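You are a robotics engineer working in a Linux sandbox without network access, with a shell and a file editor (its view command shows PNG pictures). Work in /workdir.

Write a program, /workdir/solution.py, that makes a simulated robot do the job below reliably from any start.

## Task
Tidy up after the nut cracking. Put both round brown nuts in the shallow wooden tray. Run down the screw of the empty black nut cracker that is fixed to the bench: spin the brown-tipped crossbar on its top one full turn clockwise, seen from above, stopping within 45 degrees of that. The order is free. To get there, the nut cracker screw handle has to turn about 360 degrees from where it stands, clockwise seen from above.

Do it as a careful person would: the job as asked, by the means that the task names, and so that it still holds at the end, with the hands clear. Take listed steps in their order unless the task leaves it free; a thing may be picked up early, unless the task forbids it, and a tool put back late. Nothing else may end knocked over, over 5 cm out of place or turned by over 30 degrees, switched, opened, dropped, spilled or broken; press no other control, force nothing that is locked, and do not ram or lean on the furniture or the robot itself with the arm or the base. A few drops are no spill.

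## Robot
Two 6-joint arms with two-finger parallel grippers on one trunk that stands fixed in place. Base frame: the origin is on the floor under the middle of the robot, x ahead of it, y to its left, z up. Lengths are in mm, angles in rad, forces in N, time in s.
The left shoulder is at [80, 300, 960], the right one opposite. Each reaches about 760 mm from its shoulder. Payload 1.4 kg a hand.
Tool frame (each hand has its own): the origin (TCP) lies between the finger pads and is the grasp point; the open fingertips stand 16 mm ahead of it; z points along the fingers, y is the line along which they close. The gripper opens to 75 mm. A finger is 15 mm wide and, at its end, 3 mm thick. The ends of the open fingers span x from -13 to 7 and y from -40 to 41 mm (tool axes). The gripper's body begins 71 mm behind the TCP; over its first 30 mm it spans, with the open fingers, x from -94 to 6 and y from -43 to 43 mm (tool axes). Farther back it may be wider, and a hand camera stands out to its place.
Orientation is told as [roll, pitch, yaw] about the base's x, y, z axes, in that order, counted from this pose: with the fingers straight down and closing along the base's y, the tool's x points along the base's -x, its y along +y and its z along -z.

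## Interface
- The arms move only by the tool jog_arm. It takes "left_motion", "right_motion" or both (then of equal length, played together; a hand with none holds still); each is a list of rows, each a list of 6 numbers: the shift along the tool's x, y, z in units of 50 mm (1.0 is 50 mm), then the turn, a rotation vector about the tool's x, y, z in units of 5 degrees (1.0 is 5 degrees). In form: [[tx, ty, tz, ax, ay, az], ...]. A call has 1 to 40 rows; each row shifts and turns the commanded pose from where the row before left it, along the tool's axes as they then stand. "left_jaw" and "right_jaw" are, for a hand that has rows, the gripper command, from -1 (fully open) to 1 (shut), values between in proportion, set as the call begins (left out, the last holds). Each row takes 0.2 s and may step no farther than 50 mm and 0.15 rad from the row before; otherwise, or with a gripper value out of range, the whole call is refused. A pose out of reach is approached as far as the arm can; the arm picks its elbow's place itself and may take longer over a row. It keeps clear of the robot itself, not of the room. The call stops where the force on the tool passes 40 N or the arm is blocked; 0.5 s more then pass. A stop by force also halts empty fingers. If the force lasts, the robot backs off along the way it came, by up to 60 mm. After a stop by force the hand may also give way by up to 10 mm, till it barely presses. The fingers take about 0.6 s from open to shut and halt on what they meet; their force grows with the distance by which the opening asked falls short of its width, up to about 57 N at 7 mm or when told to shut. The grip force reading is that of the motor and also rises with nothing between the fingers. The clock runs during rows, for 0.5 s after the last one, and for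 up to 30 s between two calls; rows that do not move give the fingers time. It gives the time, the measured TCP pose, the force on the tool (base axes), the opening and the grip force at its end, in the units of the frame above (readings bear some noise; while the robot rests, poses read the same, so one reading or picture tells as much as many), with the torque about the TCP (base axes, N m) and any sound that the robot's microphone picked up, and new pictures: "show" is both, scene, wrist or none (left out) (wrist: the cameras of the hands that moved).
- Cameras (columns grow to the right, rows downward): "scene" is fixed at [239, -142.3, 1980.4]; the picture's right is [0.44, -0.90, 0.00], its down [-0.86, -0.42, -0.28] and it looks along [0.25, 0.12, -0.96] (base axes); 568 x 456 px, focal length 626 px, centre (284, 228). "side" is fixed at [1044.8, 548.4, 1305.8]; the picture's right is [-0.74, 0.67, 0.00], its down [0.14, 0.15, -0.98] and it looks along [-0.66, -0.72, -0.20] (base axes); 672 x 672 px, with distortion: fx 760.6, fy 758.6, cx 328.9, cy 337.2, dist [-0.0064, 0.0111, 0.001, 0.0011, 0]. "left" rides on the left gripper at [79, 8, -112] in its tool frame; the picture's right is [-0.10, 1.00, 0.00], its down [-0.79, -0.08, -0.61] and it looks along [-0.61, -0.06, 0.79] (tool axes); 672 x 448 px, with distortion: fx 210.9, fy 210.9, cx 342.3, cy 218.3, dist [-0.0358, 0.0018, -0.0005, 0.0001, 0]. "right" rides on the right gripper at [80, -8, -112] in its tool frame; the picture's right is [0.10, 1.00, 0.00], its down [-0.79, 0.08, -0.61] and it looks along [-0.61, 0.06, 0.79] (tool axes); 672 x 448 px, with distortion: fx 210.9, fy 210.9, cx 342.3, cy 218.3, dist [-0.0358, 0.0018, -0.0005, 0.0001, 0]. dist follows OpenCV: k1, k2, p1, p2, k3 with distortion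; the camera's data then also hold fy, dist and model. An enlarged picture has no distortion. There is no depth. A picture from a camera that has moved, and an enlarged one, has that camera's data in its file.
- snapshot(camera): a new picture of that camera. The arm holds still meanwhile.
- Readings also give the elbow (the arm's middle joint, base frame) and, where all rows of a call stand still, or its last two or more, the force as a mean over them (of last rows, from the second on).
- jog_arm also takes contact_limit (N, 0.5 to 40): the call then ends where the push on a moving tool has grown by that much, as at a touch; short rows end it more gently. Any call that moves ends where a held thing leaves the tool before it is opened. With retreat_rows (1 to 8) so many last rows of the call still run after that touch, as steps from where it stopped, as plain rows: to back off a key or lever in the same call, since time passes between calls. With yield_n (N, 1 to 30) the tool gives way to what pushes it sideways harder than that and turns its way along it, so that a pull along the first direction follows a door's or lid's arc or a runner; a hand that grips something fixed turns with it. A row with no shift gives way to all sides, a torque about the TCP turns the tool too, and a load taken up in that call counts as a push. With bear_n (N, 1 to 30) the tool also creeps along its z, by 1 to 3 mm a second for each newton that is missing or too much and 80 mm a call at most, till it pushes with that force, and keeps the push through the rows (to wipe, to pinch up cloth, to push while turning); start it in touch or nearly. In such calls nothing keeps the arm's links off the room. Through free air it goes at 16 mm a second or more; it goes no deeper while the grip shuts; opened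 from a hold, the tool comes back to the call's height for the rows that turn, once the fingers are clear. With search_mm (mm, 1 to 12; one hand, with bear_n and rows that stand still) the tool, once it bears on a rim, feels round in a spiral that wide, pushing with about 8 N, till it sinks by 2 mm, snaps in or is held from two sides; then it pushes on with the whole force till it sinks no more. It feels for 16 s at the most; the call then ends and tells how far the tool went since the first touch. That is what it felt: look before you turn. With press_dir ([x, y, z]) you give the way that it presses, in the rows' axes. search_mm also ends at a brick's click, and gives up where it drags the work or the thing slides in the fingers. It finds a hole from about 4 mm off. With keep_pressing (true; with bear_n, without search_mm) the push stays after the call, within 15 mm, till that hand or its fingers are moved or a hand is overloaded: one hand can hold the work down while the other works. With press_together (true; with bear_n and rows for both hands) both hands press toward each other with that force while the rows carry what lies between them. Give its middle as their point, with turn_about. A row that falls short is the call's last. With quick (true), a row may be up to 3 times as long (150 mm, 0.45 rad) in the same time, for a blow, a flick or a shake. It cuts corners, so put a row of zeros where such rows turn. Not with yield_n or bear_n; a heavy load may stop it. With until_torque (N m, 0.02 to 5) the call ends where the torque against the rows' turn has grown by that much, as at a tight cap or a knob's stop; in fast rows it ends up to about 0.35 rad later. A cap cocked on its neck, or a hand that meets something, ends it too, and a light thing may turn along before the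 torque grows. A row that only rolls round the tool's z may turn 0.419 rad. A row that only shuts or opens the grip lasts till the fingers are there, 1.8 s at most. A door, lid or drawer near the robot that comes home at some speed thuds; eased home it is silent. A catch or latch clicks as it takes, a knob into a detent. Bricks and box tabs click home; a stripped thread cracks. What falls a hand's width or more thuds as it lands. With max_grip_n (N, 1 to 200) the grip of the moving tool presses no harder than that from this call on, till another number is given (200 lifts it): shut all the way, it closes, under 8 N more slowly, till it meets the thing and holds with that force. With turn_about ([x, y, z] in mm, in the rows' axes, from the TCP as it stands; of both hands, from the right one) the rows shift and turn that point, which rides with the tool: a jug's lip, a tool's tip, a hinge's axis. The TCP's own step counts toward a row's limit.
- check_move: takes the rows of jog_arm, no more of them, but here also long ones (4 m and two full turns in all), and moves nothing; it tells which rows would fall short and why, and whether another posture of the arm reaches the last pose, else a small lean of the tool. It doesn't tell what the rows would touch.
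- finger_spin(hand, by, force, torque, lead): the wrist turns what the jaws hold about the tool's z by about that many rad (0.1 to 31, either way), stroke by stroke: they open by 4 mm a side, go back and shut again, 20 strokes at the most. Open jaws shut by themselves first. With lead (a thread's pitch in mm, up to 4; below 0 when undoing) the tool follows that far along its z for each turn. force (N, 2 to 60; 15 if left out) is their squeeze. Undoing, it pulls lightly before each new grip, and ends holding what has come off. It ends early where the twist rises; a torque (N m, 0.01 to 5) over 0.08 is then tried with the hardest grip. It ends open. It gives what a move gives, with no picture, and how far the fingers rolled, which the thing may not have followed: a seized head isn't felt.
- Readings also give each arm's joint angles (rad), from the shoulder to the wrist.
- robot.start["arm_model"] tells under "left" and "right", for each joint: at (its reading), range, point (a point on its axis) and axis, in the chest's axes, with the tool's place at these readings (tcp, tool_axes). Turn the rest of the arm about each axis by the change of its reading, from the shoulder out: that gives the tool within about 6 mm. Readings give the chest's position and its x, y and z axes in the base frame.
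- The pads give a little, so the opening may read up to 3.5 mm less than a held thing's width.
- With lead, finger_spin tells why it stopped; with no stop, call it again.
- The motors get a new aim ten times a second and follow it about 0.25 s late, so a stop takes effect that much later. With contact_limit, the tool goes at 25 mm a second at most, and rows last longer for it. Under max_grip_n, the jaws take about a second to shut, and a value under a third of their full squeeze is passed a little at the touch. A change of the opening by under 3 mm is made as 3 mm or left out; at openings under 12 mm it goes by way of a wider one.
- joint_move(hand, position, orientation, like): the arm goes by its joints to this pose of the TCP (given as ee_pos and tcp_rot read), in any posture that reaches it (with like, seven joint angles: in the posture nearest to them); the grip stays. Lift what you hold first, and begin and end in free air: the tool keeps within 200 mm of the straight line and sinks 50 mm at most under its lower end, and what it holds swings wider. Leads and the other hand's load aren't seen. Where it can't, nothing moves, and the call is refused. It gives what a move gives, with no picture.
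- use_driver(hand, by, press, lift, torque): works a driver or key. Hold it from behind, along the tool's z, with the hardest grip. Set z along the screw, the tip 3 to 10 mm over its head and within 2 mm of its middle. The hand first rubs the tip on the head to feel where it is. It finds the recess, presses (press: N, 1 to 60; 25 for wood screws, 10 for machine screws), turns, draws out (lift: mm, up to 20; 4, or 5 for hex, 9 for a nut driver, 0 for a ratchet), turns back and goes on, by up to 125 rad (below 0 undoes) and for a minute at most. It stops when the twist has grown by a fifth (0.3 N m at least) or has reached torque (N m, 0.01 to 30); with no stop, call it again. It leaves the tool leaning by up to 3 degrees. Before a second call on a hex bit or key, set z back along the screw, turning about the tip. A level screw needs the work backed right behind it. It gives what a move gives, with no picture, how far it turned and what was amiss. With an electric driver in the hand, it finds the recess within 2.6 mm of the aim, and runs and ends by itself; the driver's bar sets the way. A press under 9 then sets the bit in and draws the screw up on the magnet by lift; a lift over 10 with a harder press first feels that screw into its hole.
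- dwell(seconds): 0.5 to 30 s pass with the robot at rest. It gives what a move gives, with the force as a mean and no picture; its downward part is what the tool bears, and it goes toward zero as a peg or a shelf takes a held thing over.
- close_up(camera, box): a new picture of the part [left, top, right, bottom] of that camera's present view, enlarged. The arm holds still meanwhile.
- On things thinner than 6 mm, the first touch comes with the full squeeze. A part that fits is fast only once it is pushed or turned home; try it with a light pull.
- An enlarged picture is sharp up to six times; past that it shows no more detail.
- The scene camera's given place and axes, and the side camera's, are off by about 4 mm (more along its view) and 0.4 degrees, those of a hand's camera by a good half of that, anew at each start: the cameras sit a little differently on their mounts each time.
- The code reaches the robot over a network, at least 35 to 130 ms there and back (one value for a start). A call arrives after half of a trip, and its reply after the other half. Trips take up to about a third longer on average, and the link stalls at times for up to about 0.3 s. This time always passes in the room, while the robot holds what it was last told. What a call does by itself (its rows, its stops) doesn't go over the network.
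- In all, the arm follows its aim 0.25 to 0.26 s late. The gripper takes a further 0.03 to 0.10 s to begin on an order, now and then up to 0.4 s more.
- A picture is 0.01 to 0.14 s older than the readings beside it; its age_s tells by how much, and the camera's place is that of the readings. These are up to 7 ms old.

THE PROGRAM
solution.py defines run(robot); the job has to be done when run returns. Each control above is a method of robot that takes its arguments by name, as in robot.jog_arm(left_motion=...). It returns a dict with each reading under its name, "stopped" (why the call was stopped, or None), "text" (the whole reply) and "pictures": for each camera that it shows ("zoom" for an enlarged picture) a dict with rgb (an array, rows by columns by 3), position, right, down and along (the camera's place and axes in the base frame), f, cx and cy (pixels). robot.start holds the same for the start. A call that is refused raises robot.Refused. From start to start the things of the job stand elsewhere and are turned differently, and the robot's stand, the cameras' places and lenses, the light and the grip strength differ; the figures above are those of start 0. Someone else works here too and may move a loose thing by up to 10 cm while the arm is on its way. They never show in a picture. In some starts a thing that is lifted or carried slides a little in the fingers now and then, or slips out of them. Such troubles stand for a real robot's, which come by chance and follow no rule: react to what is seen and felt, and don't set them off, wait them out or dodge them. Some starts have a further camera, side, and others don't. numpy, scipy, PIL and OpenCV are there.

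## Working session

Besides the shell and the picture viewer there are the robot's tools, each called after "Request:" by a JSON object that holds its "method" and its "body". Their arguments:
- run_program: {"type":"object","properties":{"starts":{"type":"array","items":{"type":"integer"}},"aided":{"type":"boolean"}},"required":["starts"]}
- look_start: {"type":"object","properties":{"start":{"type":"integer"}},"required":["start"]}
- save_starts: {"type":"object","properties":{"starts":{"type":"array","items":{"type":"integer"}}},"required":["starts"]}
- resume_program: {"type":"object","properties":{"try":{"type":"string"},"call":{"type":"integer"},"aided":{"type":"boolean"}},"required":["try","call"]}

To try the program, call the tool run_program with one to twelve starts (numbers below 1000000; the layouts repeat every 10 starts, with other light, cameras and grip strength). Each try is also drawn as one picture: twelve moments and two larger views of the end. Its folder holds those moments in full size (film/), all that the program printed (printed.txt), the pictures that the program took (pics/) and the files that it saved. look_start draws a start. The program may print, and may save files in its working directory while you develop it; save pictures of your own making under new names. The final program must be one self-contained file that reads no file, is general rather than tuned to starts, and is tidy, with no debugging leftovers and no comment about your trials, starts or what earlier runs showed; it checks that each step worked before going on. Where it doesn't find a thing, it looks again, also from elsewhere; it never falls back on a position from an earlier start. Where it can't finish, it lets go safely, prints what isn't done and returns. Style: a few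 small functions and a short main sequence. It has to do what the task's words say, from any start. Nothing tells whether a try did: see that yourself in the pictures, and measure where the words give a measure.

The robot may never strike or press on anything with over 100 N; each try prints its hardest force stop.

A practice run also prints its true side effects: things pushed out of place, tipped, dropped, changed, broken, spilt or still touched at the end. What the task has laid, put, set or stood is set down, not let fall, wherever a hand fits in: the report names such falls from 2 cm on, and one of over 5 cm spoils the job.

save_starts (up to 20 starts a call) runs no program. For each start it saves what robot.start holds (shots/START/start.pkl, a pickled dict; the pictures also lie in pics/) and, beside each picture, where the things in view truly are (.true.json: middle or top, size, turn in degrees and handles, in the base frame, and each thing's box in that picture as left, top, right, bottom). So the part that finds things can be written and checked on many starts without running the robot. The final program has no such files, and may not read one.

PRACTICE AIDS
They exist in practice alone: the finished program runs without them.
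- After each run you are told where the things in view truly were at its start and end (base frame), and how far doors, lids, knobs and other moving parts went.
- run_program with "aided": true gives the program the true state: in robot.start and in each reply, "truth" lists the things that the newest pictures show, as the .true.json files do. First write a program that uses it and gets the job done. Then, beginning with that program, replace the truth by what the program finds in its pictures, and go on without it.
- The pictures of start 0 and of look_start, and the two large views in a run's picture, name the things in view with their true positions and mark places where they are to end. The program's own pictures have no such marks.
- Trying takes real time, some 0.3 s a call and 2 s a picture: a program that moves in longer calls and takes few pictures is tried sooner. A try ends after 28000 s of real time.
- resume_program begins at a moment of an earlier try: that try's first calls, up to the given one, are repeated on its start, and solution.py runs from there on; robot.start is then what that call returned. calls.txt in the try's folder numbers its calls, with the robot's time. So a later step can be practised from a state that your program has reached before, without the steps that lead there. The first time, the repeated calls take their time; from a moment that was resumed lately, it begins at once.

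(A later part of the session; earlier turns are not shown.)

View /workdir/pics/m0.png

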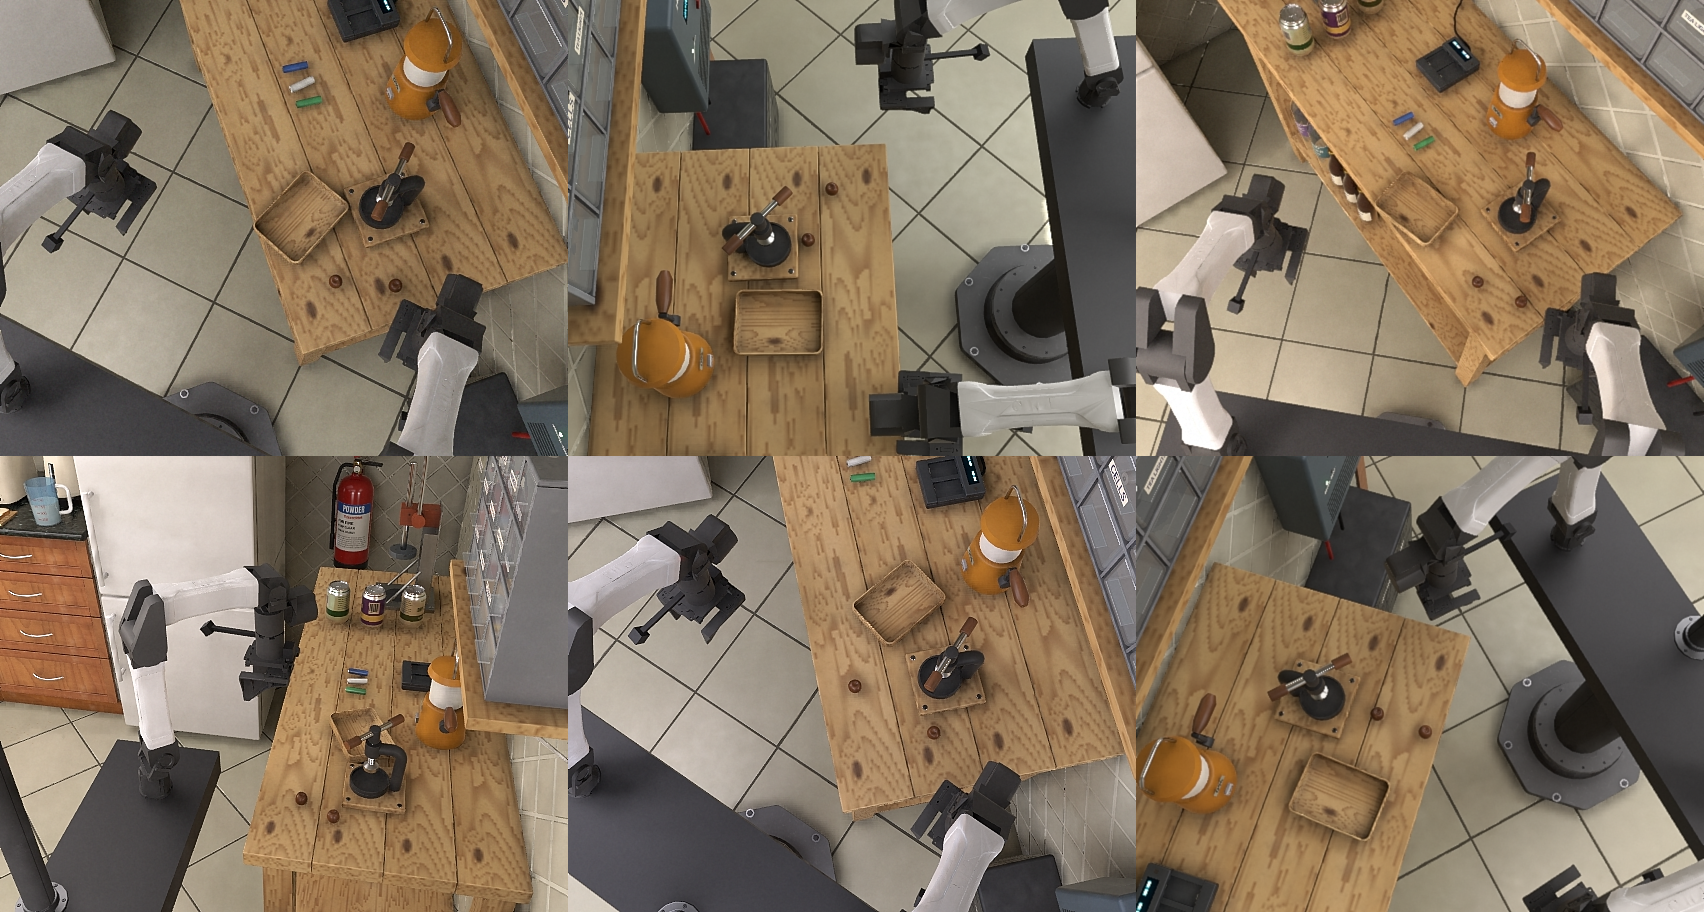

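View /workdir/pics/m1.png

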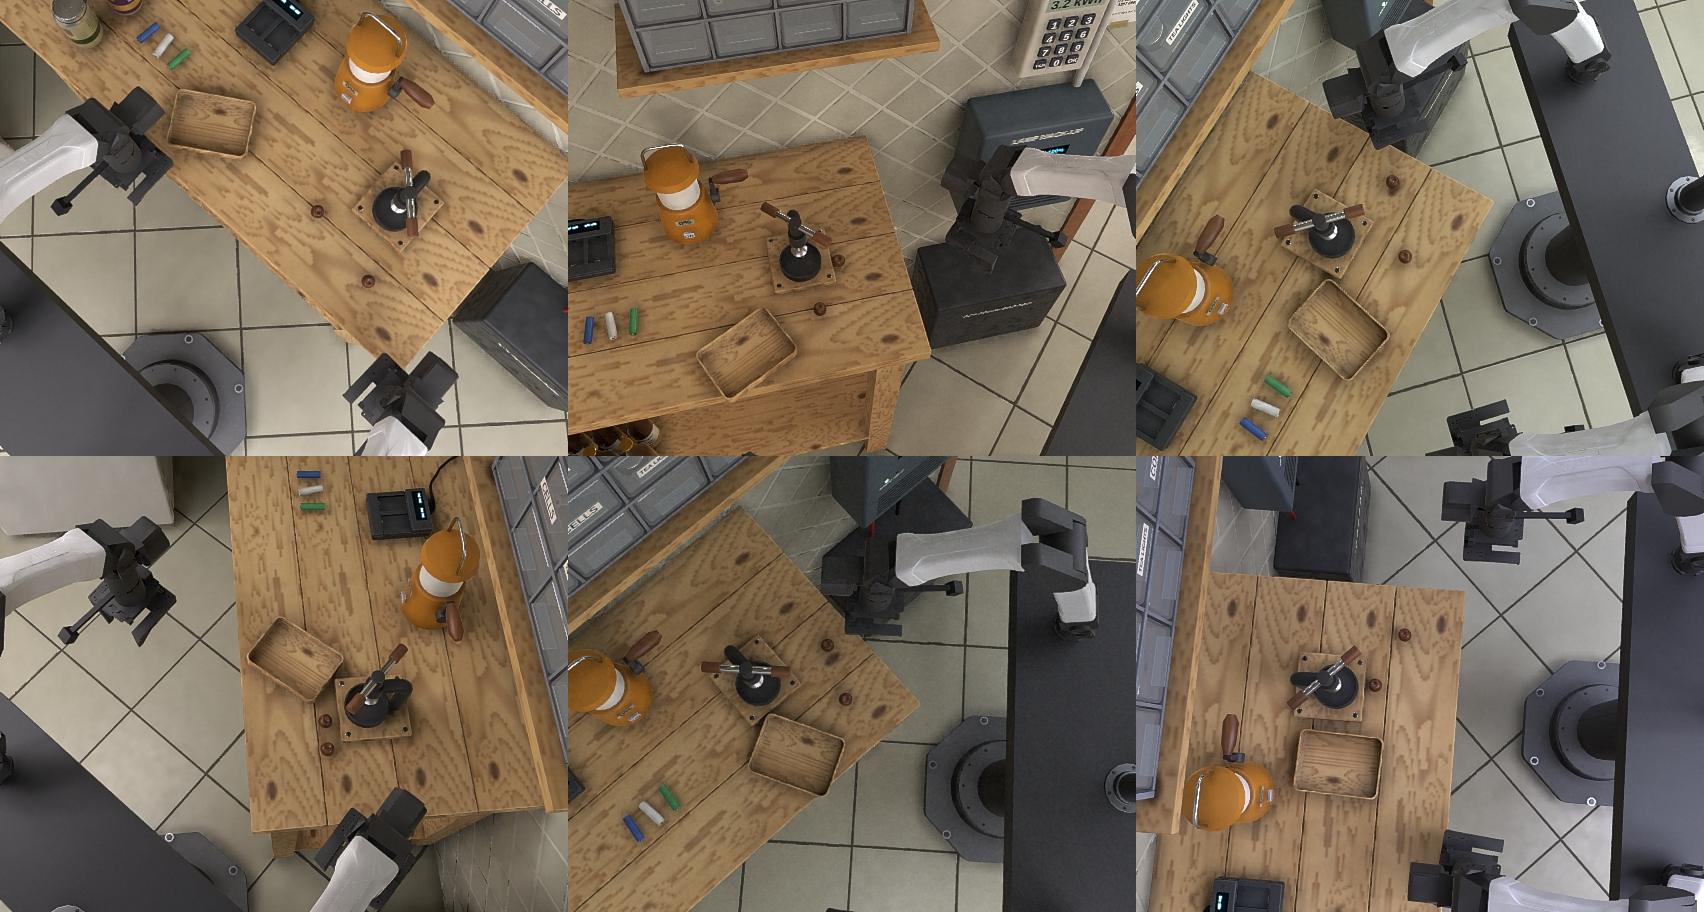

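```bash
cd /workdir; python3 -c "
from PIL import Image
W=Image.new('RGB',(560*3,560*2))
for i,s in enumerate([1,2,3,6,7,9]):
    W.paste(Image.open(f'shots/{s}/pics/000_side.png').resize((560,560)),(i%3*560,i//3*560))
W.save('pics/m0.png')
Image.open('shots/0/pics/000_side.png').crop((80,380,420,650)).resize((1360,1080),Image.BICUBIC).save('pics/m1.png')
"
python3 - <<'E'
import json,glob
th={}
for f in glob.glob('/workdir/shots/[0-9]/pics/*.true.json')+glob.glob('/workdir/shots/1[0-9]/pics/*.true.json'):
    s=int(f.split('/')[3])%10
    if s!=1: continue
    for t in json.load(open(f))['things']:
        th[(t['name'],tuple(t['centre']))]=t
for k,t in sorted(th.items()): print(k,t.get('size'),t.get('foot_top_z'))
E
```

```text
('battery charger', (820.0, 400.0, 895.0)) [100.0, 120.0, 30.0] [880.0, 910.0]
('empty drink can', (570.0, 660.0, 937.0)) [66.0, 66.0, 115.0] [880.0, 995.0]
('empty drink can', (670.0, 650.0, 937.0)) [66.0, 66.0, 115.0] [880.0, 995.0]
('macadamia nut', (585.0, -105.0, 891.0)) [26.0, 26.0, 24.0] [877.0, 906.0]
('macadamia nut', (631.0, -9.0, 891.0)) [26.0, 26.0, 24.0] [877.0, 906.0]
('nut cracker screw foot', (700.0, 0.0, 947.0)) None None
('nut cracker screw handle', (700.0, 0.0, 1035.0)) None None
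('nut tray', (683.0, 137.0, 892.0)) [150.0, 110.0, 25.0] [880.0, 905.0]
('rechargeable battery', (650.0, 404.0, 887.0)) [13.0, 50.0, 13.0] [880.0, 893.0]
('rechargeable battery', (650.0, 444.0, 887.0)) [13.0, 50.0, 13.0] [880.0, 893.0]
('rechargeable battery', (650.0, 484.0, 887.0)) [13.0, 50.0, 13.0] [880.0, 893.0]
('wind-up lantern switch', (794.0, 200.0, 920.0)) None None
```

View /workdir/pics/m0.png

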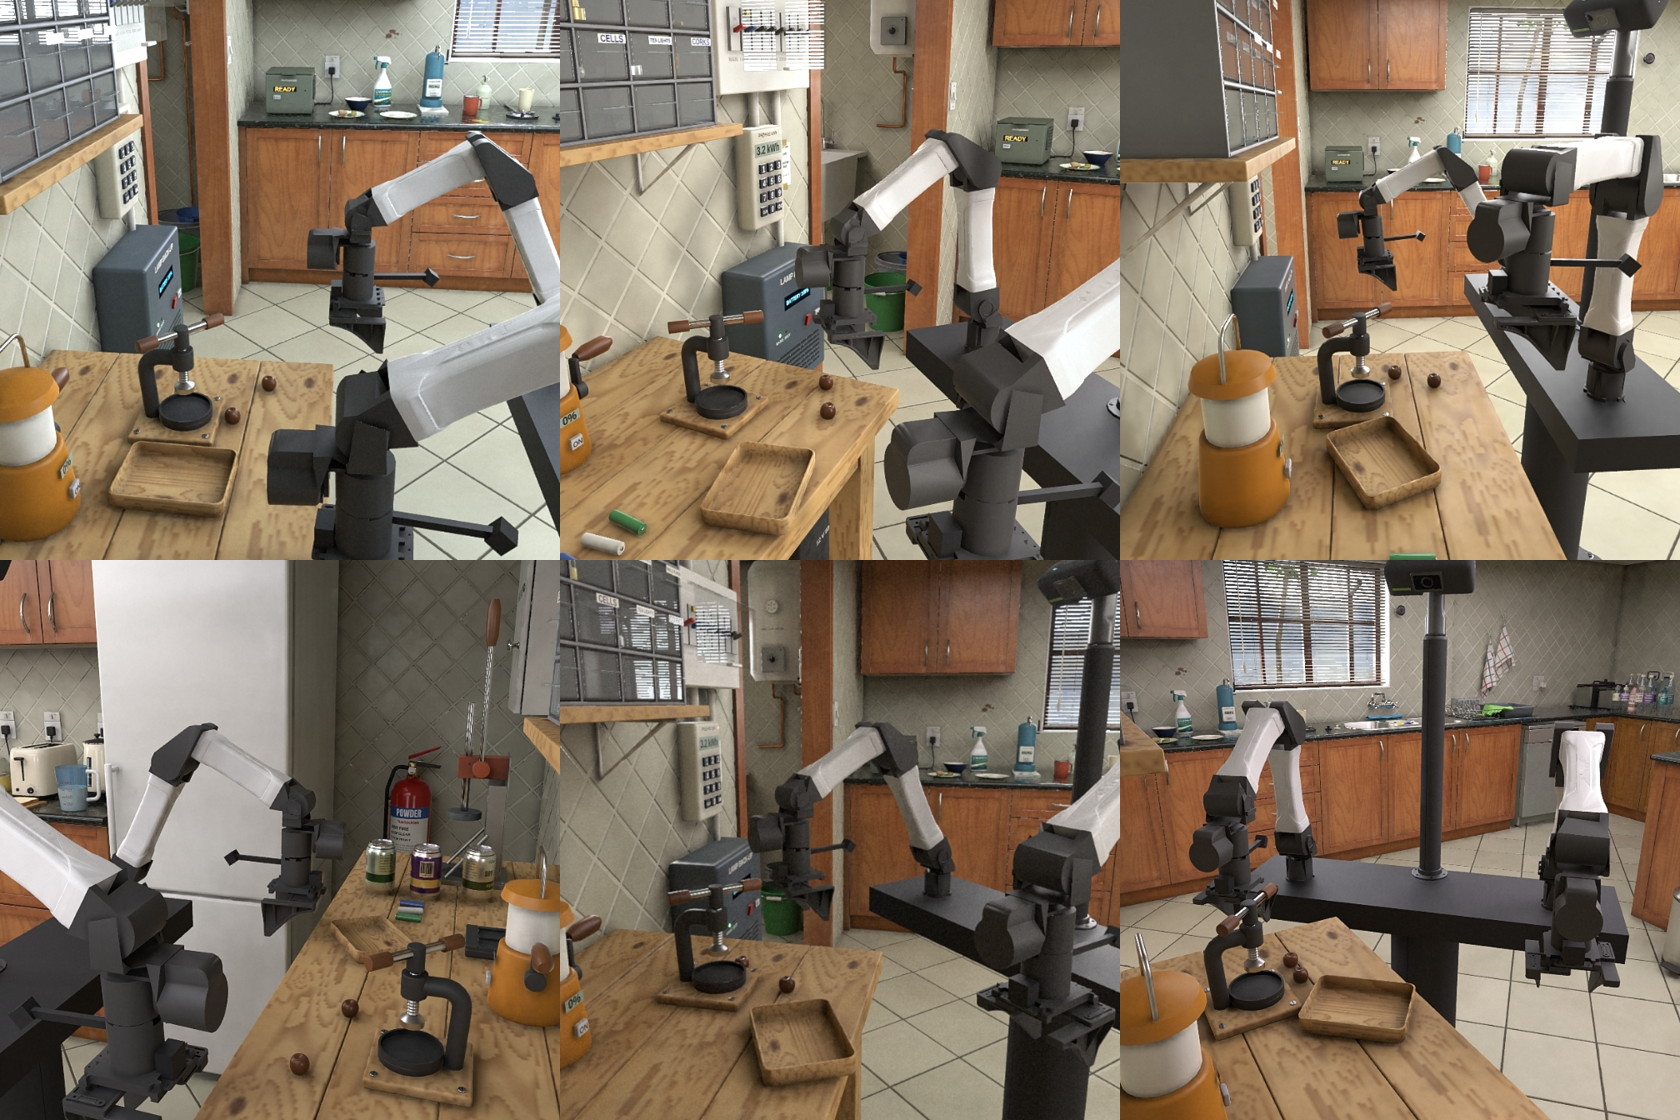

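View /workdir/pics/m1.png

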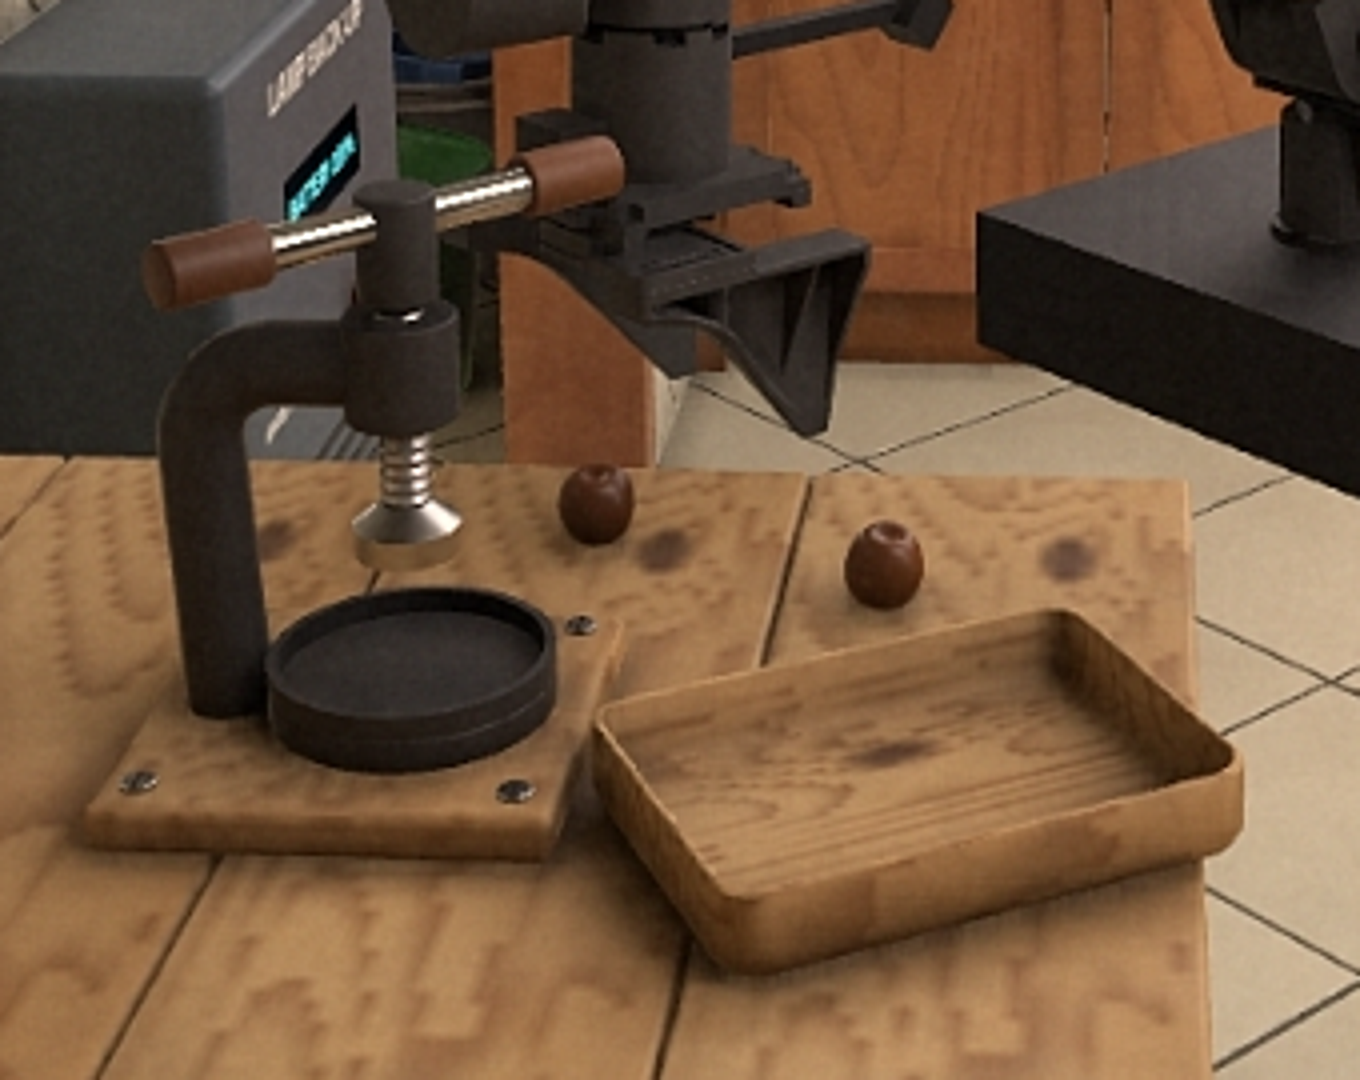

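```bash
mkdir -p /workdir/dev; cd /workdir; cat > dev/kin.py <<'E'
import numpy as np, pickle, json
from scipy.spatial.transform import Rotation as Rot
from scipy.optimize import least_squares
DOWN=np.diag([-1.,1.,-1.])
def rpy2R(r): return Rot.from_euler('xyz',r).as_matrix()@DOWN
def R2rpy(R): return Rot.from_matrix(R@DOWN.T).as_euler('xyz')
class Arm:
    def __init__(s,start,side):
        m=start['arm_model'][side]; c=np.array(start['chest position'])
        s.idx=[0,1,3,4,5,6]
        s.at=np.array(m['at'])[s.idx]; s.rng=np.array(m['range'])[s.idx]
        s.pt=np.array(m['point'])[s.idx]+c; s.ax=np.array(m['axis'])[s.idx]
        s.ax/=np.linalg.norm(s.ax,axis=1)[:,None]
        s.tcp=np.array(m['tcp'])+c; s.R0=np.array(m['tool_axes']).T
    def fk(s,q):
        R=np.eye(3);t=np.zeros(3);P=[]
        for i in range(6):
            P.append(R@s.pt[i]+t)
            r=Rot.from_rotvec(s.ax[i]*(q[i]-s.at[i])).as_matrix()
            t=R@(s.pt[i]-r@s.pt[i])+t; R=R@r
        return R@s.tcp+t,R@s.R0,np.array(P)
    def ik(s,p,R,q0=None):
        def f(q):
            a,b,_=s.fk(q); return np.r_[a-p,200*Rot.from_matrix(b@R.T).as_rotvec()]
        q0=s.at if q0 is None else q0
        r=least_squares(f,np.clip(q0,s.rng[:,0]+1e-3,s.rng[:,1]-1e-3),bounds=s.rng.T)
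        return r.x,np.linalg.norm(r.fun)
def pose(head,tilt,roll=0):
    return Rot.from_euler('z',head,degrees=True).as_matrix()@Rot.from_euler('y',-tilt,degrees=True).as_matrix()@DOWN@Rot.from_euler('z',roll,degrees=True).as_matrix()
E
cd dev; python3 - <<'E'
from kin import *
for s in range(10):
    d=pickle.load(open(f'../shots/{s}/start.pkl','rb'))
    th=json.load(open(f'../shots/{s}/pics/000_scene.true.json'))['things']
    print('start',s)
    for t in th:
        if t['name'] in('macadamia nut','nut tray','nut cracker screw handle'):
            o=[]
            for side in('left','right'):
                a=Arm(d,side); p=np.array(t['centre'])+([0,0,8] if 'handle' not in t['name'] else 0)
                v=p[:2]-a.pt[0][:2]; h=np.degrees(np.arctan2(v[1],v[0]))
                best=None
                for tilt in range(0,101,5):
                    q,e=a.ik(p,pose(h,tilt))
                    if e<1: best=(tilt,q.round(2).tolist());break
                o.append(f"{side} d={np.linalg.norm(v):.0f} h={h:.0f} tilt={best[0] if best else None}")
            print('  ',t['name'][:14].ljust(14),t['centre'],o)
a=Arm(pickle.load(open(f'../shots/0/start.pkl','rb')),'right')
print(a.R0, rpy2R([0.007,0.002,0.002]))
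E
```

```text
start 0
   macadamia nut  [518.0, -223.0, 891.0] ['left d=695 h=-49 tilt=55', 'right d=465 h=10 tilt=5']
   nut tray       [558.0, -19.0, 892.0] ['left d=591 h=-33 tilt=35', 'right d=572 h=29 tilt=30']
   macadamia nut  [478.0, -125.0, 891.0] ['left d=596 h=-45 tilt=35', 'right d=453 h=23 tilt=0']
   nut cracker sc [636.0, -141.0, 1035.0] ['left d=726 h=-37 tilt=75', 'right d=598 h=15 tilt=50']
start 1
   macadamia nut  [631.0, -9.0, 891.0] ['left d=649 h=-28 tilt=45', 'right d=641 h=27 tilt=45']
   nut tray       [683.0, 137.0, 892.0] ['left d=644 h=-15 tilt=45', 'right d=761 h=35 tilt=80']
   macadamia nut  [585.0, -105.0, 891.0] ['left d=663 h=-38 tilt=50', 'right d=560 h=20 tilt=25']
   nut cracker sc [700.0, 0.0, 1035.0] ['left d=707 h=-25 tilt=70', 'right d=707 h=25 tilt=70']
start 2
   macadamia nut  [448.0, -114.0, 891.0] ['left d=567 h=-47 tilt=25', 'right d=430 h=26 tilt=0']
   nut tray       [588.0, 35.0, 892.0] ['left d=591 h=-27 tilt=30', 'right d=625 h=32 tilt=40']
   macadamia nut  [421.0, -203.0, 891.0] ['left d=619 h=-54 tilt=40', 'right d=374 h=15 tilt=0']
   nut cracker sc [601.0, -177.0, 1035.0] ['left d=721 h=-41 tilt=75', 'right d=555 h=13 tilt=40']
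start 3
   macadamia nut  [369.0, 291.0, 891.0] ['left d=309 h=-2 tilt=0', 'right d=667 h=62 tilt=50']
   nut tray       [475.0, 503.0, 892.0] ['left d=462 h=26 tilt=5', 'right d=904 h=63 tilt=None']
   macadamia nut  [437.0, 255.0, 891.0] ['left d=380 h=-7 tilt=0', 'right d=671 h=56 tilt=50']
   nut cracker sc [500.0, 350.0, 1035.0] ['left d=443 h=7 tilt=20', 'right d=785 h=56 tilt=None']
start 4
   macadamia nut  [469.0, -20.0, 891.0] ['left d=519 h=-38 tilt=15', 'right d=496 h=34 tilt=10']
   nut tray       [651.0, 0.0, 892.0] ['left d=663 h=-27 tilt=50', 'right d=663 h=27 tilt=50']
   macadamia nut  [475.0, -186.0, 891.0] ['left d=639 h=-49 tilt=45', 'right d=430 h=15 tilt=0']
   nut cracker sc [566.0, -141.0, 1035.0] ['left d=671 h=-41 tilt=65', 'right d=531 h=17 tilt=35']
start 5
   macadamia nut  [563.0, -144.0, 891.0] ['left d=671 h=-41 tilt=50', 'right d=526 h=17 tilt=20']
   nut tray       [684.0, -42.0, 892.0] ['left d=711 h=-29 tilt=60', 'right d=675 h=22 tilt=50']
   macadamia nut  [502.0, -74.0, 891.0] ['left d=579 h=-40 tilt=30', 'right d=496 h=27 tilt=10']
   nut cracker sc [636.0, -212.0, 1035.0] ['left d=771 h=-42 tilt=95', 'right d=582 h=9 tilt=45']
start 6
   macadamia nut  [606.0, 2.0, 891.0] ['left d=622 h=-29 tilt=40', 'right d=624 h=29 tilt=40']
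   nut tray       [597.0, 256.0, 892.0] ['left d=539 h=-5 tilt=20', 'right d=773 h=46 tilt=90']
   macadamia nut  [572.0, -150.0, 891.0] ['left d=682 h=-41 tilt=55', 'right d=534 h=16 tilt=20']
   nut cracker sc [700.0, -100.0, 1035.0] ['left d=755 h=-32 tilt=90', 'right d=671 h=17 tilt=65']
start 7
   macadamia nut  [624.0, -13.0, 891.0] ['left d=645 h=-29 tilt=45', 'right d=633 h=27 tilt=40']
   nut tray       [683.0, 129.0, 892.0] ['left d=646 h=-15 tilt=45', 'right d=757 h=35 tilt=80']
   macadamia nut  [650.0, -117.0, 891.0] ['left d=723 h=-35 tilt=65', 'right d=618 h=17 tilt=40']
   nut cracker sc [707.0, -71.0, 1035.0] ['left d=746 h=-30 tilt=85', 'right d=686 h=19 tilt=65']
start 8
   macadamia nut  [473.0, -174.0, 891.0] ['left d=629 h=-49 tilt=40', 'right d=432 h=17 tilt=0']
   nut tray       [631.0, 54.0, 892.0] ['left d=622 h=-23 tilt=40', 'right d=672 h=32 tilt=50']
   macadamia nut  [487.0, -36.0, 891.0] ['left d=543 h=-38 tilt=20', 'right d=502 h=32 tilt=10']
   nut cracker sc [601.0, -106.0, 1035.0] ['left d=676 h=-37 tilt=65', 'right d=575 h=20 tilt=45']
start 9
   macadamia nut  [499.0, -102.0, 891.0] ['left d=595 h=-42 tilt=35', 'right d=482 h=24 tilt=10']
   nut tray       [554.0, 14.0, 892.0] ['left d=571 h=-30 tilt=30', 'right d=585 h=32 tilt=30']
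   macadamia nut  [461.0, -137.0, 891.0] ['left d=593 h=-47 tilt=35', 'right d=433 h=22 tilt=0']
   nut cracker sc [566.0, -141.0, 1035.0] ['left d=671 h=-41 tilt=65', 'right d=530 h=17 tilt=35']
[[-1.     -0.0017 -0.0016]
 [-0.0017  1.      0.0069]
 [ 0.0016  0.0069 -1.    ]] [[-0.999996   -0.00198595 -0.00201395]
 [-0.00199999  0.99997353  0.00699593]
 [ 0.002       0.00699993 -0.9999735 ]]
```

```bash
cd /workdir; cat > solution.py <<'E'
import numpy as np, os, sys, pickle, time
from scipy.spatial.transform import Rotation as Rot
DOWN=np.diag([-1.,1.,-1.])
def rpy2R(r): return Rot.from_euler('xyz',r).as_matrix()@DOWN
def R2rpy(R): return Rot.from_matrix(R@DOWN.T).as_euler('xyz')
def pose(head,tilt,roll=0):
    return Rot.from_euler('z',head,degrees=True).as_matrix()@Rot.from_euler('y',-tilt,degrees=True).as_matrix()@DOWN@Rot.from_euler('z',roll,degrees=True).as_matrix()
def show(r,side='left'):
    print({k:v for k,v in r.items() if k.startswith(side) or k in('t','stopped')})
def box(cam,p,half):
    v=np.array(p)-cam['position']; z=v@cam['along']
    u=cam['cx']+cam['f']*(v@cam['right'])/z; w=cam['cy']+cam['f']*(v@cam['down'])/z; h=half*cam['f']/z
    return [int(u-h),int(w-h),int(u+h),int(w+h)]
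def run(robot):
    print(os.getcwd(), os.path.exists('/workdir/dev/kin.py'), sys.version, os.cpu_count())
    sc=robot.start['pictures']['scene']; sd=robot.start['pictures']['side']
    for b in ([250,150,440,302],[340,140,435,250],[320,265,350,295]):
        r=robot.close_up(camera='scene',box=b); print(r['text']); print({k:(v.shape if k=='rgb' else v) for k,v in r['pictures']['zoom'].items()}, list(r))
    r=robot.close_up(camera='side',box=[90,400,250,600])
    r=robot.close_up(camera='left',box=[220,140,470,340]); print({k:(v.shape if k=='rgb' else v) for k,v in r['pictures']['zoom'].items()})
    r=robot.jog_arm(left_motion=[[0,0,-1,0,0,0]]*3); print(r['text'])
    r=robot.jog_arm(left_motion=[[0,0,0,0,0,0]]); show(r)
    r=robot.jog_arm(left_motion=[[0,0,0,0,0,0]]); show(r)
    r=robot.jog_arm(left_motion=[[0,0,-0.04,0,0,0]]); show(r)
    r=robot.jog_arm(left_motion=[[0,0,-0.04,0,0,0]]); show(r)
    r=robot.jog_arm(left_motion=[[0,0,-0.04,0,0,0]]); show(r)
    r=robot.jog_arm(left_motion=[[0,0,0.04,0,0,0]]); show(r)
    r=robot.jog_arm(left_motion=[[0,0,0.04,0,0,0]]); show(r)
    r=robot.jog_arm(left_motion=[[0,0,0.04,0,0,0]]); show(r)
    print(robot.check_move(left_motion=[[-10,0,0,0,0,0]])['text'])
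    for p,R,jaw in (([450,100,1050],pose(-45,20),-1),([450,100,1050],pose(-45,20),1),([450,100,1050],pose(-45,20,90),1),([450,100,1050],pose(-45,20,90),-1),([600,150,1080],pose(-15,70),-1),([600,150,1080],pose(-15,70,90),-1)):
        r=robot.joint_move(hand='left',position=p,orientation=R2rpy(R).tolist()); print(p,R2rpy(R)); show(r)
        r=robot.jog_arm(left_motion=[[0]*6]*3,left_jaw=jaw,show='wrist'); show(r)
        c=np.array(r['left_ee_pos'])+rpy2R(r['left_tcp_rot'])@[0,0,-80]
        robot.close_up(camera='side',box=box(sd,c,160))
        robot.close_up(camera='scene',box=box(sc,c,160))
E
```

```text
(no output)
```

Request:
{"method": "run_program", "body": {"starts": [0], "aided": true}}

```text
start 0: the program ran to its end; ended at 26 s after 39 calls; force stops 0; side effects: none; picture: runs/002_start0/film.png
truly, at the start (base frame, mm): macadamia nut middle [518.0, -223.0, 891.0], turned -173.0 degrees; nut tray middle [558.0, -19.0, 892.0], turned 164.0 degrees; macadamia nut middle [478.0, -125.0, 891.0], turned -121.0 degrees; nut cracker screw handle middle [636.0, -141.0, 1035.0], turned to 45.0 degrees (shut 0.0, open 900.0); nut cracker screw foot middle [636.0, -141.0, 947.0], slid to 1.0 (shut -1.0, open 21.0); meter clear key middle [432.0, -695.0, 1071.0], slid to -0.0 (shut 0.0, open 3.0); rechargeable battery middle [777.0, 70.0, 887.0], turned -140.0 degrees
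truly, at the end (base frame, mm): macadamia nut middle [518.0, -223.0, 891.0], turned -173.0 degrees; nut tray middle [558.0, -19.0, 892.0], turned 164.0 degrees; macadamia nut middle [478.0, -125.0, 891.0], turned -121.0 degrees; nut cracker screw handle middle [636.0, -141.0, 1035.0], turned to 45.0 degrees (shut 0.0, open 900.0); rechargeable battery middle [777.0, 70.0, 887.0], turned -140.0 degrees; rechargeable battery middle [805.0, 98.0, 887.0], turned -127.0 degrees; nut cracker screw foot middle [636.0, -141.0, 947.0], slid to 1.0 (shut -1.0, open 21.0); rechargeable battery middle [834.0, 127.0, 887.0], turned -141.0 degrees; wind-up lantern switch middle [844.0, -67.0, 920.0], slid to -0.0 (shut 0.0, open 3.0); wind-up lantern crank middle [823.0, -167.0, 990.0], turned to -0.0 degrees (shut 0.0, open 360.0); wind-up lantern middle [884.0, -106.0, 1002.0], turned -135.0 degrees; meter clear key middle [432.0, -695.0, 1071.0], slid to -0.0 (shut 0.0, open 3.0)
truly, parts that move: nut cracker screw handle turns from 0 (shut) to 900 (open) degrees: 45 at the start, 45 to 45 on the way, 45 at the end; nut cracker screw foot slides from -1 (shut) to 21 (open) mm: 1 at the start, 1 to 1 on the way, 1 at the end; meter clear key slides from 0 (shut) to 3 (open) mm: -0 at the start, -0 to -0 on the way, -0 at the end; inverter power switch turns from 0 (shut) to 24 (open) degrees: 24 at the start, 24 to 24 on the way, 24 at the end; wind-up lantern switch slides from 0 (shut) to 3 (open) mm: -0 at the start, -0 to -0 on the way, -0 at the end; wind-up lantern crank turns from 0 (shut) to 360 (open) degrees: -0 at the start, -0 to -0 on the way, -0 at the end
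 1047.3], 'left_tcp_rot': [0.344, -0.011, -2.351], 'left_contact_force': [1.6, -0.8, -0.3], 'left_wrist_torque': [-0.04, 0.04, 0.05], 'left_gripper_width': 0.0, 'left_finger_force': 39.9, 'left_joint angles': [0.534, 0.332, 0.0, 1.22, 1.258, 1.478, -1.799], 'left_elbow': [151.1, 246.0, 1210.1]}
{'stopped': None, 't': 19.7, 'left_ee_pos': [450.9, 100.1, 1047.4], 'left_tcp_rot': [0.342, -0.009, -2.351], 'left_contact_force': [0.4, 0.4, -1.0], 'left_mean force': [0.15, 0.66, -1.1], 'left_wrist_torque': [-0.05, 0.02, -0.02], 'left_gripper_width': 74.9, 'left_finger_force': 0.0, 'left_joint angles': [0.536, 0.332, 0.0, 1.22, 1.258, 1.482, -1.799], 'left_elbow': [151.1, 246.0, 1210.1], "left joints allow a turn about the tool's z of": [0.175, -4.014]}
[600, 150, 1080] [-1.94289029e-16 -1.22173048e+00 -2.61799388e-01]
{'stopped': None, 't': 21.4, 'left_ee_pos': [601.5, 148.5, 1073.2], 'left_tcp_rot': [0.003, -1.203, -0.27], 'left_contact_force': [3.0, -1.1, 1.5], 'left_wrist_torque': [0.03, 0.06, -0.06], 'left_gripper_width': 74.9, 'left_finger_force': 0.0, 'left_joint angles': [0.276, 0.316, 0.0, 1.536, 0.087, 1.578, 0.002], 'left_elbow': [157.9, 272.0, 1211.0]}
{'stopped': None, 't': 22.6, 'left_ee_pos': [601.5, 148.6, 1073.2], 'left_tcp_rot': [0.005, -1.203, -0.272], 'left_contact_force': [4.5, -1.8, 0.8], 'left_mean force': [5.05, -1.34, 1.49], 'left_wrist_torque': [0.07, 0.04, -0.05], 'left_gripper_width': 74.9, 'left_finger_force': 0.1, 'left_joint angles': [0.274, 0.314, 0.0, 1.536, 0.087, 1.578, 0.0], 'left_elbow': [157.9, 272.0, 1211.0], "left joints allow a turn about the tool's z of": [2.094, -2.094]}
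[600, 150, 1080] [ 1.22173048  0.         -1.83259571]
{'stopped': None, 't': 24.3, 'left_ee_pos': [602.3, 150.2, 1073.7], 'left_tcp_rot': [1.203, -0.009, -1.832], 'left_contact_force': [3.7, -1.3, 0.1], 'left_wrist_torque': [-0.04, 0.04, -0.04], 'left_gripper_width': 74.9, 'left_finger_force': 0.0, 'left_joint angles': [0.379, 0.286, 0.0, 1.737, -0.08, 1.677, -1.52], 'left_elbow': [148.1, 264.8, 1213.0]}
{'stopped': None, 't': 25.5, 'left_ee_pos': [602.2, 150.2, 1074.1], 'left_tcp_rot': [1.208, -0.009, -1.832], 'left_contact_force': [4.4, -1.6, 1.2], 'left_mean force': [5.04, -1.41, 0.91], 'left_wrist_torque': [0.0, 0.06, 0.0], 'left_gripper_width': 74.9, 'left_finger_force': 0.1, 'left_joint angles': [0.379, 0.284, 0.0, 1.74, -0.087, 1.677, -1.522], 'left_elbow': [147.0, 265.1, 1213.0], "left joints allow a turn about the tool's z of": [0.524, -3.665]}
```

```bash
cd /workdir; ls runs/002_start0 runs/002_start0/*; head -c 9000 runs/002_start0/printed.txt; cat runs/002_start0/calls.txt | cut -c1-200 | head -20
```

```text
runs/002_start0/calls.txt
runs/002_start0/film.png
runs/002_start0/printed.txt
runs/002_start0/solution.py

runs/002_start0:
calls.txt
film
film.png
pics
printed.txt
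solution.py

runs/002_start0/film:
00_0s.png
01_0s.png
02_5s.png
03_5s.png
04_11s.png
05_11s.png
06_17s.png
07_17s.png
08_23s.png
09_23s.png
10_26s.png
11_26s.png

runs/002_start0/pics:
000_left.json
000_left.png
000_right.json
000_right.png
000_scene.json
000_scene.png
000_side.json
000_side.png
001_zoom.json
001_zoom.png
002_zoom.json
002_zoom.png
003_zoom.json
003_zoom.png
004_zoom.json
004_zoom.png
005_zoom.json
005_zoom.png
018_left.json
018_left.png
020_zoom.json
020_zoom.png
021_zoom.json
021_zoom.png
023_left.json
023_left.png
024_zoom.json
024_zoom.png
025_zoom.json
025_zoom.png
027_left.json
027_left.png
029_zoom.json
029_zoom.png
030_zoom.json
030_zoom.png
032_left.json
032_left.png
033_zoom.json
033_zoom.png
034_zoom.json
034_zoom.png
036_left.json
036_left.png
038_zoom.json
038_zoom.png
039_zoom.json
039_zoom.png
041_left.json
041_left.png
042_zoom.json
042_zoom.png
043_zoom.json
043_zoom.png
/workdir/runs/002_start0 True 3.13.15 (main, Aug  5 2026, 12:25:43) [GCC 15.3.0] 2
2.99 times; it has an f, cx and cy of its own
{'position': array([ 239. , -142.3, 1980.4]), 'right': array([ 0.4398, -0.8981,  0.    ]), 'down': array([-0.8629, -0.4225, -0.2773]), 'along': array([ 0.2491,  0.122 , -0.9608]), 'f': 1872.7, 'cx': 101.6, 'cy': 234.0, 'age_s': 0.043, 'rgb': (456, 568, 3)} ['stopped', 'text', '2.99 times; it has an f, cx and cy of its own', 'truth', 'pictures']
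4.15 times; it has an f, cx and cy of its own
{'position': array([ 239. , -142.3, 1980.4]), 'right': array([ 0.4398, -0.8981,  0.    ]), 'down': array([-0.8629, -0.4225, -0.2773]), 'along': array([ 0.2491,  0.122 , -0.9608]), 'f': 2596.8, 'cx': -145.1, 'cy': 364.8, 'age_s': 0.02, 'rgb': (456, 568, 3)} ['stopped', 'text', '4.15 times; it has an f, cx and cy of its own', 'truth', 'pictures']
15.20 times; it has an f, cx and cy of its own
{'position': array([ 239. , -142.3, 1980.4]), 'right': array([ 0.4398, -0.8981,  0.    ]), 'down': array([-0.8629, -0.4225, -0.2773]), 'along': array([ 0.2491,  0.122 , -0.9608]), 'f': 9521.7, 'cx': -491.2, 'cy': -562.4, 'age_s': 0.04, 'rgb': (456, 568, 3)} ['stopped', 'text', '15.20 times; it has an f, cx and cy of its own', 'truth', 'pictures']
{'position': array([315.5, 307. , 995.4]), 'right': array([0.1098, 0.9939, 0.0114]), 'down': array([ 0.7859, -0.0938,  0.6112]), 'along': array([ 0.6085, -0.0581, -0.7914]), 'f': 461.7, 'cx': 329.7, 'cy': 174.2, 'age_s': 0.047, 'rgb': (448, 672, 3)}
t: 2.0
left_ee_pos: [396.5, 299.4, 1008.0]
left_tcp_rot: [0.012, 0.0, -0.012]
left_contact_force: [3.9, -0.3, 1.9]
left_wrist_torque: [-0.04, -0.01, 0.04]
left_gripper_width: 74.9
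left_finger_force: 0.0
left_joint angles: [0.009, 0.442, 0.0, 1.171, 1.529, 1.583, -0.003]
left_elbow: [193.1, 299.2, 1199.1]
left hand out of reach, approached as far as the arm can: row 3 (row 3: joint 4 at its end (1 is at the shoulder); short by 25.0 mm and 0.0 rad)
right_ee_pos: [396.6, -300.6, 884.2]
right_tcp_rot: [0.007, 0.002, 0.002]
right_contact_force: [-0.1, -0.5, -0.5]
right_wrist_torque: [0.03, 0.01, 0.01]
right_gripper_width: 74.9
right_finger_force: 0.1
right_joint angles: [-0.005, 0.468, 0.0, 1.63, 1.045, 1.564, -0.005]
right_elbow: [198.8, -301.0, 1196.0]
left joints allow a turn about the tool's z of: [2.094, -2.094]
chest position: [-0.1, 0.0, 959.8]
chest axes: [[1.0, 0.0, 0.0], [0.0, 1.0, 0.0], [0.0, 0.0, 1.0]]
{'stopped': None, 't': 2.8, 'left_ee_pos': [396.5, 299.1, 1008.0], 'left_tcp_rot': [0.012, 0.0, -0.012], 'left_contact_force': [-0.4, 0.1, -1.6], 'left_mean force': [-0.13, 0.32, -0.73], 'left_wrist_torque': [0.0, -0.01, -0.03], 'left_gripper_width': 74.9, 'left_finger_force': 0.0, 'left_joint angles': [0.01, 0.442, 0.0, 1.171, 1.529, 1.583, -0.002], 'left_elbow': [193.1, 299.2, 1199.1], "left joints allow a turn about the tool's z of": [2.094, -2.094]}
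{'stopped': None, 't': 3.6, 'left_ee_pos': [396.5, 299.0, 1008.0], 'left_tcp_rot': [0.012, 0.0, -0.012], 'left_contact_force': [-0.4, 0.0, -0.7], 'left_mean force': [0.09, 0.39, -0.34], 'left_wrist_torque': [-0.02, -0.01, 0.0], 'left_gripper_width': 74.9, 'left_finger_force': 0.0, 'left_joint angles': [0.01, 0.442, 0.0, 1.171, 1.529, 1.583, -0.002], 'left_elbow': [193.1, 299.2, 1199.1], "left joints allow a turn about the tool's z of": [2.094, -2.094]}
{'stopped': None, 't': 4.4, 'left_ee_pos': [395.7, 299.2, 1008.1], 'left_tcp_rot': [0.012, 0.002, -0.012], 'left_contact_force': [0.5, -0.3, -0.9], 'left_wrist_torque': [0.02, -0.02, -0.02], 'left_gripper_width': 74.9, 'left_finger_force': 0.1, 'left_joint angles': [0.009, 0.442, 0.0, 1.171, 1.531, 1.583, -0.003], 'left_elbow': [193.1, 299.2, 1199.1], "left joints allow a turn about the tool's z of": [2.094, -2.094]}
{'stopped': None, 't': 5.3, 'left_ee_pos': [395.7, 299.5, 1008.6], 'left_tcp_rot': [0.012, 0.0, -0.01], 'left_contact_force': [2.8, 0.3, 0.9], 'left_wrist_torque': [0.01, 0.0, 0.05], 'left_gripper_width': 74.9, 'left_finger_force': 0.1, 'left_joint angles': [0.009, 0.44, 0.0, 1.171, 1.531, 1.583, -0.003], 'left_elbow': [193.1, 299.2, 1199.1], "left joints allow a turn about the tool's z of": [0.0, 0.0]}
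{'stopped': None, 't': 6.1, 'left_ee_pos': [395.7, 299.5, 1008.6], 'left_tcp_rot': [0.012, 0.0, -0.01], 'left_contact_force': [2.5, -0.2, 0.3], 'left_wrist_torque': [0.01, -0.03, 0.0], 'left_gripper_width': 74.9, 'left_finger_force': 0.0, 'left_joint angles': [0.009, 0.44, 0.0, 1.171, 1.531, 1.583, -0.003], 'left_elbow': [193.1, 299.2, 1199.1], 'left hand out of reach, approached as far as the arm can': 'row 1 (row 1: joint 4 at its end (1 is at the shoulder); short by 4.0 mm and 0.0 rad)', "left joints allow a turn about the tool's z of": [2.094, -2.094]}
{'stopped': None, 't': 6.9, 'left_ee_pos': [395.9, 300.2, 1007.6], 'left_tcp_rot': [0.012, 0.0, -0.009], 'left_contact_force': [5.8, -1.1, 3.8], 'left_wrist_torque': [0.01, 0.04, 0.01], 'left_gripper_width': 74.9, 'left_finger_force': 0.0, 'left_joint angles': [0.005, 0.44, 0.0, 1.175, 1.525, 1.583, -0.003], 'left_elbow': [192.0, 299.2, 1198.8], "left joints allow a turn about the tool's z of": [2.094, -2.094]}
{'stopped': None, 't': 7.8, 'left_ee_pos': [395.6, 299.7, 1005.8], 'left_tcp_rot': [0.012, 0.0, -0.01], 'left_contact_force': [4.8, -0.6, 2.9], 'left_wrist_torque': [0.02, 0.06, 0.02], 'left_gripper_width': 74.9, 'left_finger_force': 0.1, 'left_joint angles': [0.007, 0.438, 0.0, 1.185, 1.518, 1.583, -0.003], 'left_elbow': [192.0, 299.2, 1198.8], "left joints allow a turn about the tool's z of": [2.094, -2.094]}
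{'stopped': None, 't': 8.6, 'left_ee_pos': [395.5, 299.1, 1004.1], 'left_tcp_rot': [0.012, 0.002, -0.01], 'left_contact_force': [5.3, -0.6, 1.7], 'left_wrist_torque': [0.03, 0.04, 0.01], 'left_gripper_width': 74.9, 'left_finger_force': 0.1, 'left_joint angles': [0.009, 0.438, 0.0, 1.194, 1.513, 1.583, -0.003], 'left_elbow': [192.0, 299.2, 1198.8], "left joints allow a turn about the tool's z of": [2.094, -2.094]}
left hand would fall short: row 1 (row 1: joint 4 at its end (1 is at the shoulder); short by 481.0 mm and 0.0 rad; no clear posture reaches the last pose from here)
[450, 100, 1050] [ 5.55111512e-17 -3.49065850e-01 -7.85398163e-01]
{'stopped': None, 't': 9.9, 'left_ee_pos': [449.5, 99.3, 1051.6], 'left_tcp_rot': [0.003, -0.354, -0.789], 'left_contact_force': [-1.7, -0.2, -0.6], 'left_wrist_torque': [0.01, -0.03, 0.08], 'left_gripper_width': 74.9, 'left_finger_force': 0.1, 'left_joint angles': [0.464, 0.63, 0.0, 0.689, 1.485, 1.464, -0.304], 'left_elbow': [217.0, 220.9, 1172.9]}
{'stopped': None, 't': 11.2, 'left_ee_pos': [449.6, 99.0, 1051.7], 'left_tcp_rot': [0.003, -0.354, -0.789], 'left_contact_force': [-6.7, 2.7, -4.1], 'left_mean force': [-6.37, 2.7, -4.74], 'left_wrist_torque': [0.0, -0.08, 0.05], 'left_gripper_width': 74.9, 'left_finger_force': 0.2, 'left_joint angles': [0.466, 0.63, 0.0, 0.688, 1.485, 1.464, -0.304], 'left_elbow': [217.0, 220.9, 1172.9], "left joints allow a turn about the tool's z of": [1.745, -2.443]}
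[450, 100, 1050] [ 5.55111512e-17 -3.49065850e-01 -7.85398163e-01]
{'stopped': None, 't': 12.3, 'left_ee_pos': [449.7, 99.0, 1051.7], 'left_tcp_rot': [0.003, -0.354, -0.787], 'left_contact_force': [-5.8, 1.9, -3.0], 'left_wrist_torque': [-0.02, -0.06, 0.03], 'left_gripper_width': 74.9, 'left_finger_force': 0.0, 'left_joint angles': [0.466, 0.63, 0.0, 0.688, 1.485, 1.464, -0.304], 'left_elbow': [217.0, 220.9, 1172.9]}
{'stopped': None, 't': 13.9, 'left_ee_pos': [449.8, 99.3, 1049.4], 'left_tcp_rot': [-0.002, -0.351, -0.786], 'left_contact_force': [2.0, -1.6, 2.3], 'left_mean force': [-0.15, -0.42, 0.07], 'left_wrist_torque': [0.03, 0.01, 0.06], 'left_gripper_width': 0.0, 'left_finger_force': 39.6, 'left_joint angles': [0.464, 0.635, 0.0, 0.689, 1.484, 1.461, -0.304], 'left_elbow': [218.2, 221.0, 1173.1], "left joints allow a turn about the tool's z of": [1.745, -2.443]}
[450, 100, 1050] [ 0.34906585  0.         -2.35619449]
{'stopped': None, 't': 15.5, 'left_ee_pos': [451.0, 100.5, 1047.4], 'left_tcp_rot': [0.344, -0.012, -2.347], 'left_contact_force': [4.5, -1.8, 2.9], 'left_wrist_torque': [-0.01, 0.05, 0.03], 'left_gripper_width': 0.0, 'left_finger_force': 40.4, 'left_joint angles': [0.534, 0.332, 0.0, 1.222, 1.258, 1.478, -1.796], 'left_elbow': [151.1, 246.0, 1210.1]}
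{'stopped': None, 't': 16.7, 'left_ee_pos': [451.0, 100.4, 1047.3], 'left_tcp_rot': [0.342, -0.012, -2.349], 'left_contact_force': [1.5, -0.2, 0.3], 'left_mean force': [0.7, -0.02, -0.28], 'left_wrist_torque': [-0.02, 0.02, 0.01], 'left_gripper_width': 0.0, 'left_finger_force': 39.6, 'left_joint angles': [0.534, 0.332, 0.0, 1.22, 1.258, 1.478, -1.799], 'left_elbow': [151.1, 246.0, 1210.1], "left joints allow a turn about the tool's z of": [0.175, -4.014]}
[450, 100, 1050] [ 0.34906585  0.         -2.35619449]
{'stopped': None, 't': 17.9, 'left_ee_pos': [451.0, 100.4, 1047.3], 'left_tcp_rot': [0.344, -0.011, -2.351], 'left_contact_force': [1.6, -0.8, -0.3], 'left_wr1 0.1 s close_up
2 0.3 s close_up
3 0.4 s close_up
4 0.6 s close_up
5 0.7 s close_up
6 2.0 s jog_arm
7 2.8 s jog_arm
8 3.6 s jog_arm
9 4.4 s jog_arm
10 5.3 s jog_arm
11 6.1 s jog_arm
12 6.9 s jog_arm
13 7.8 s jog_arm
14 8.6 s jog_arm
15 8.8 s check_move
16 9.9 s joint_move
17 11.2 s jog_arm
18 11.3 s close_up
19 11.4 s close_up
20 12.3 s joint_move
```

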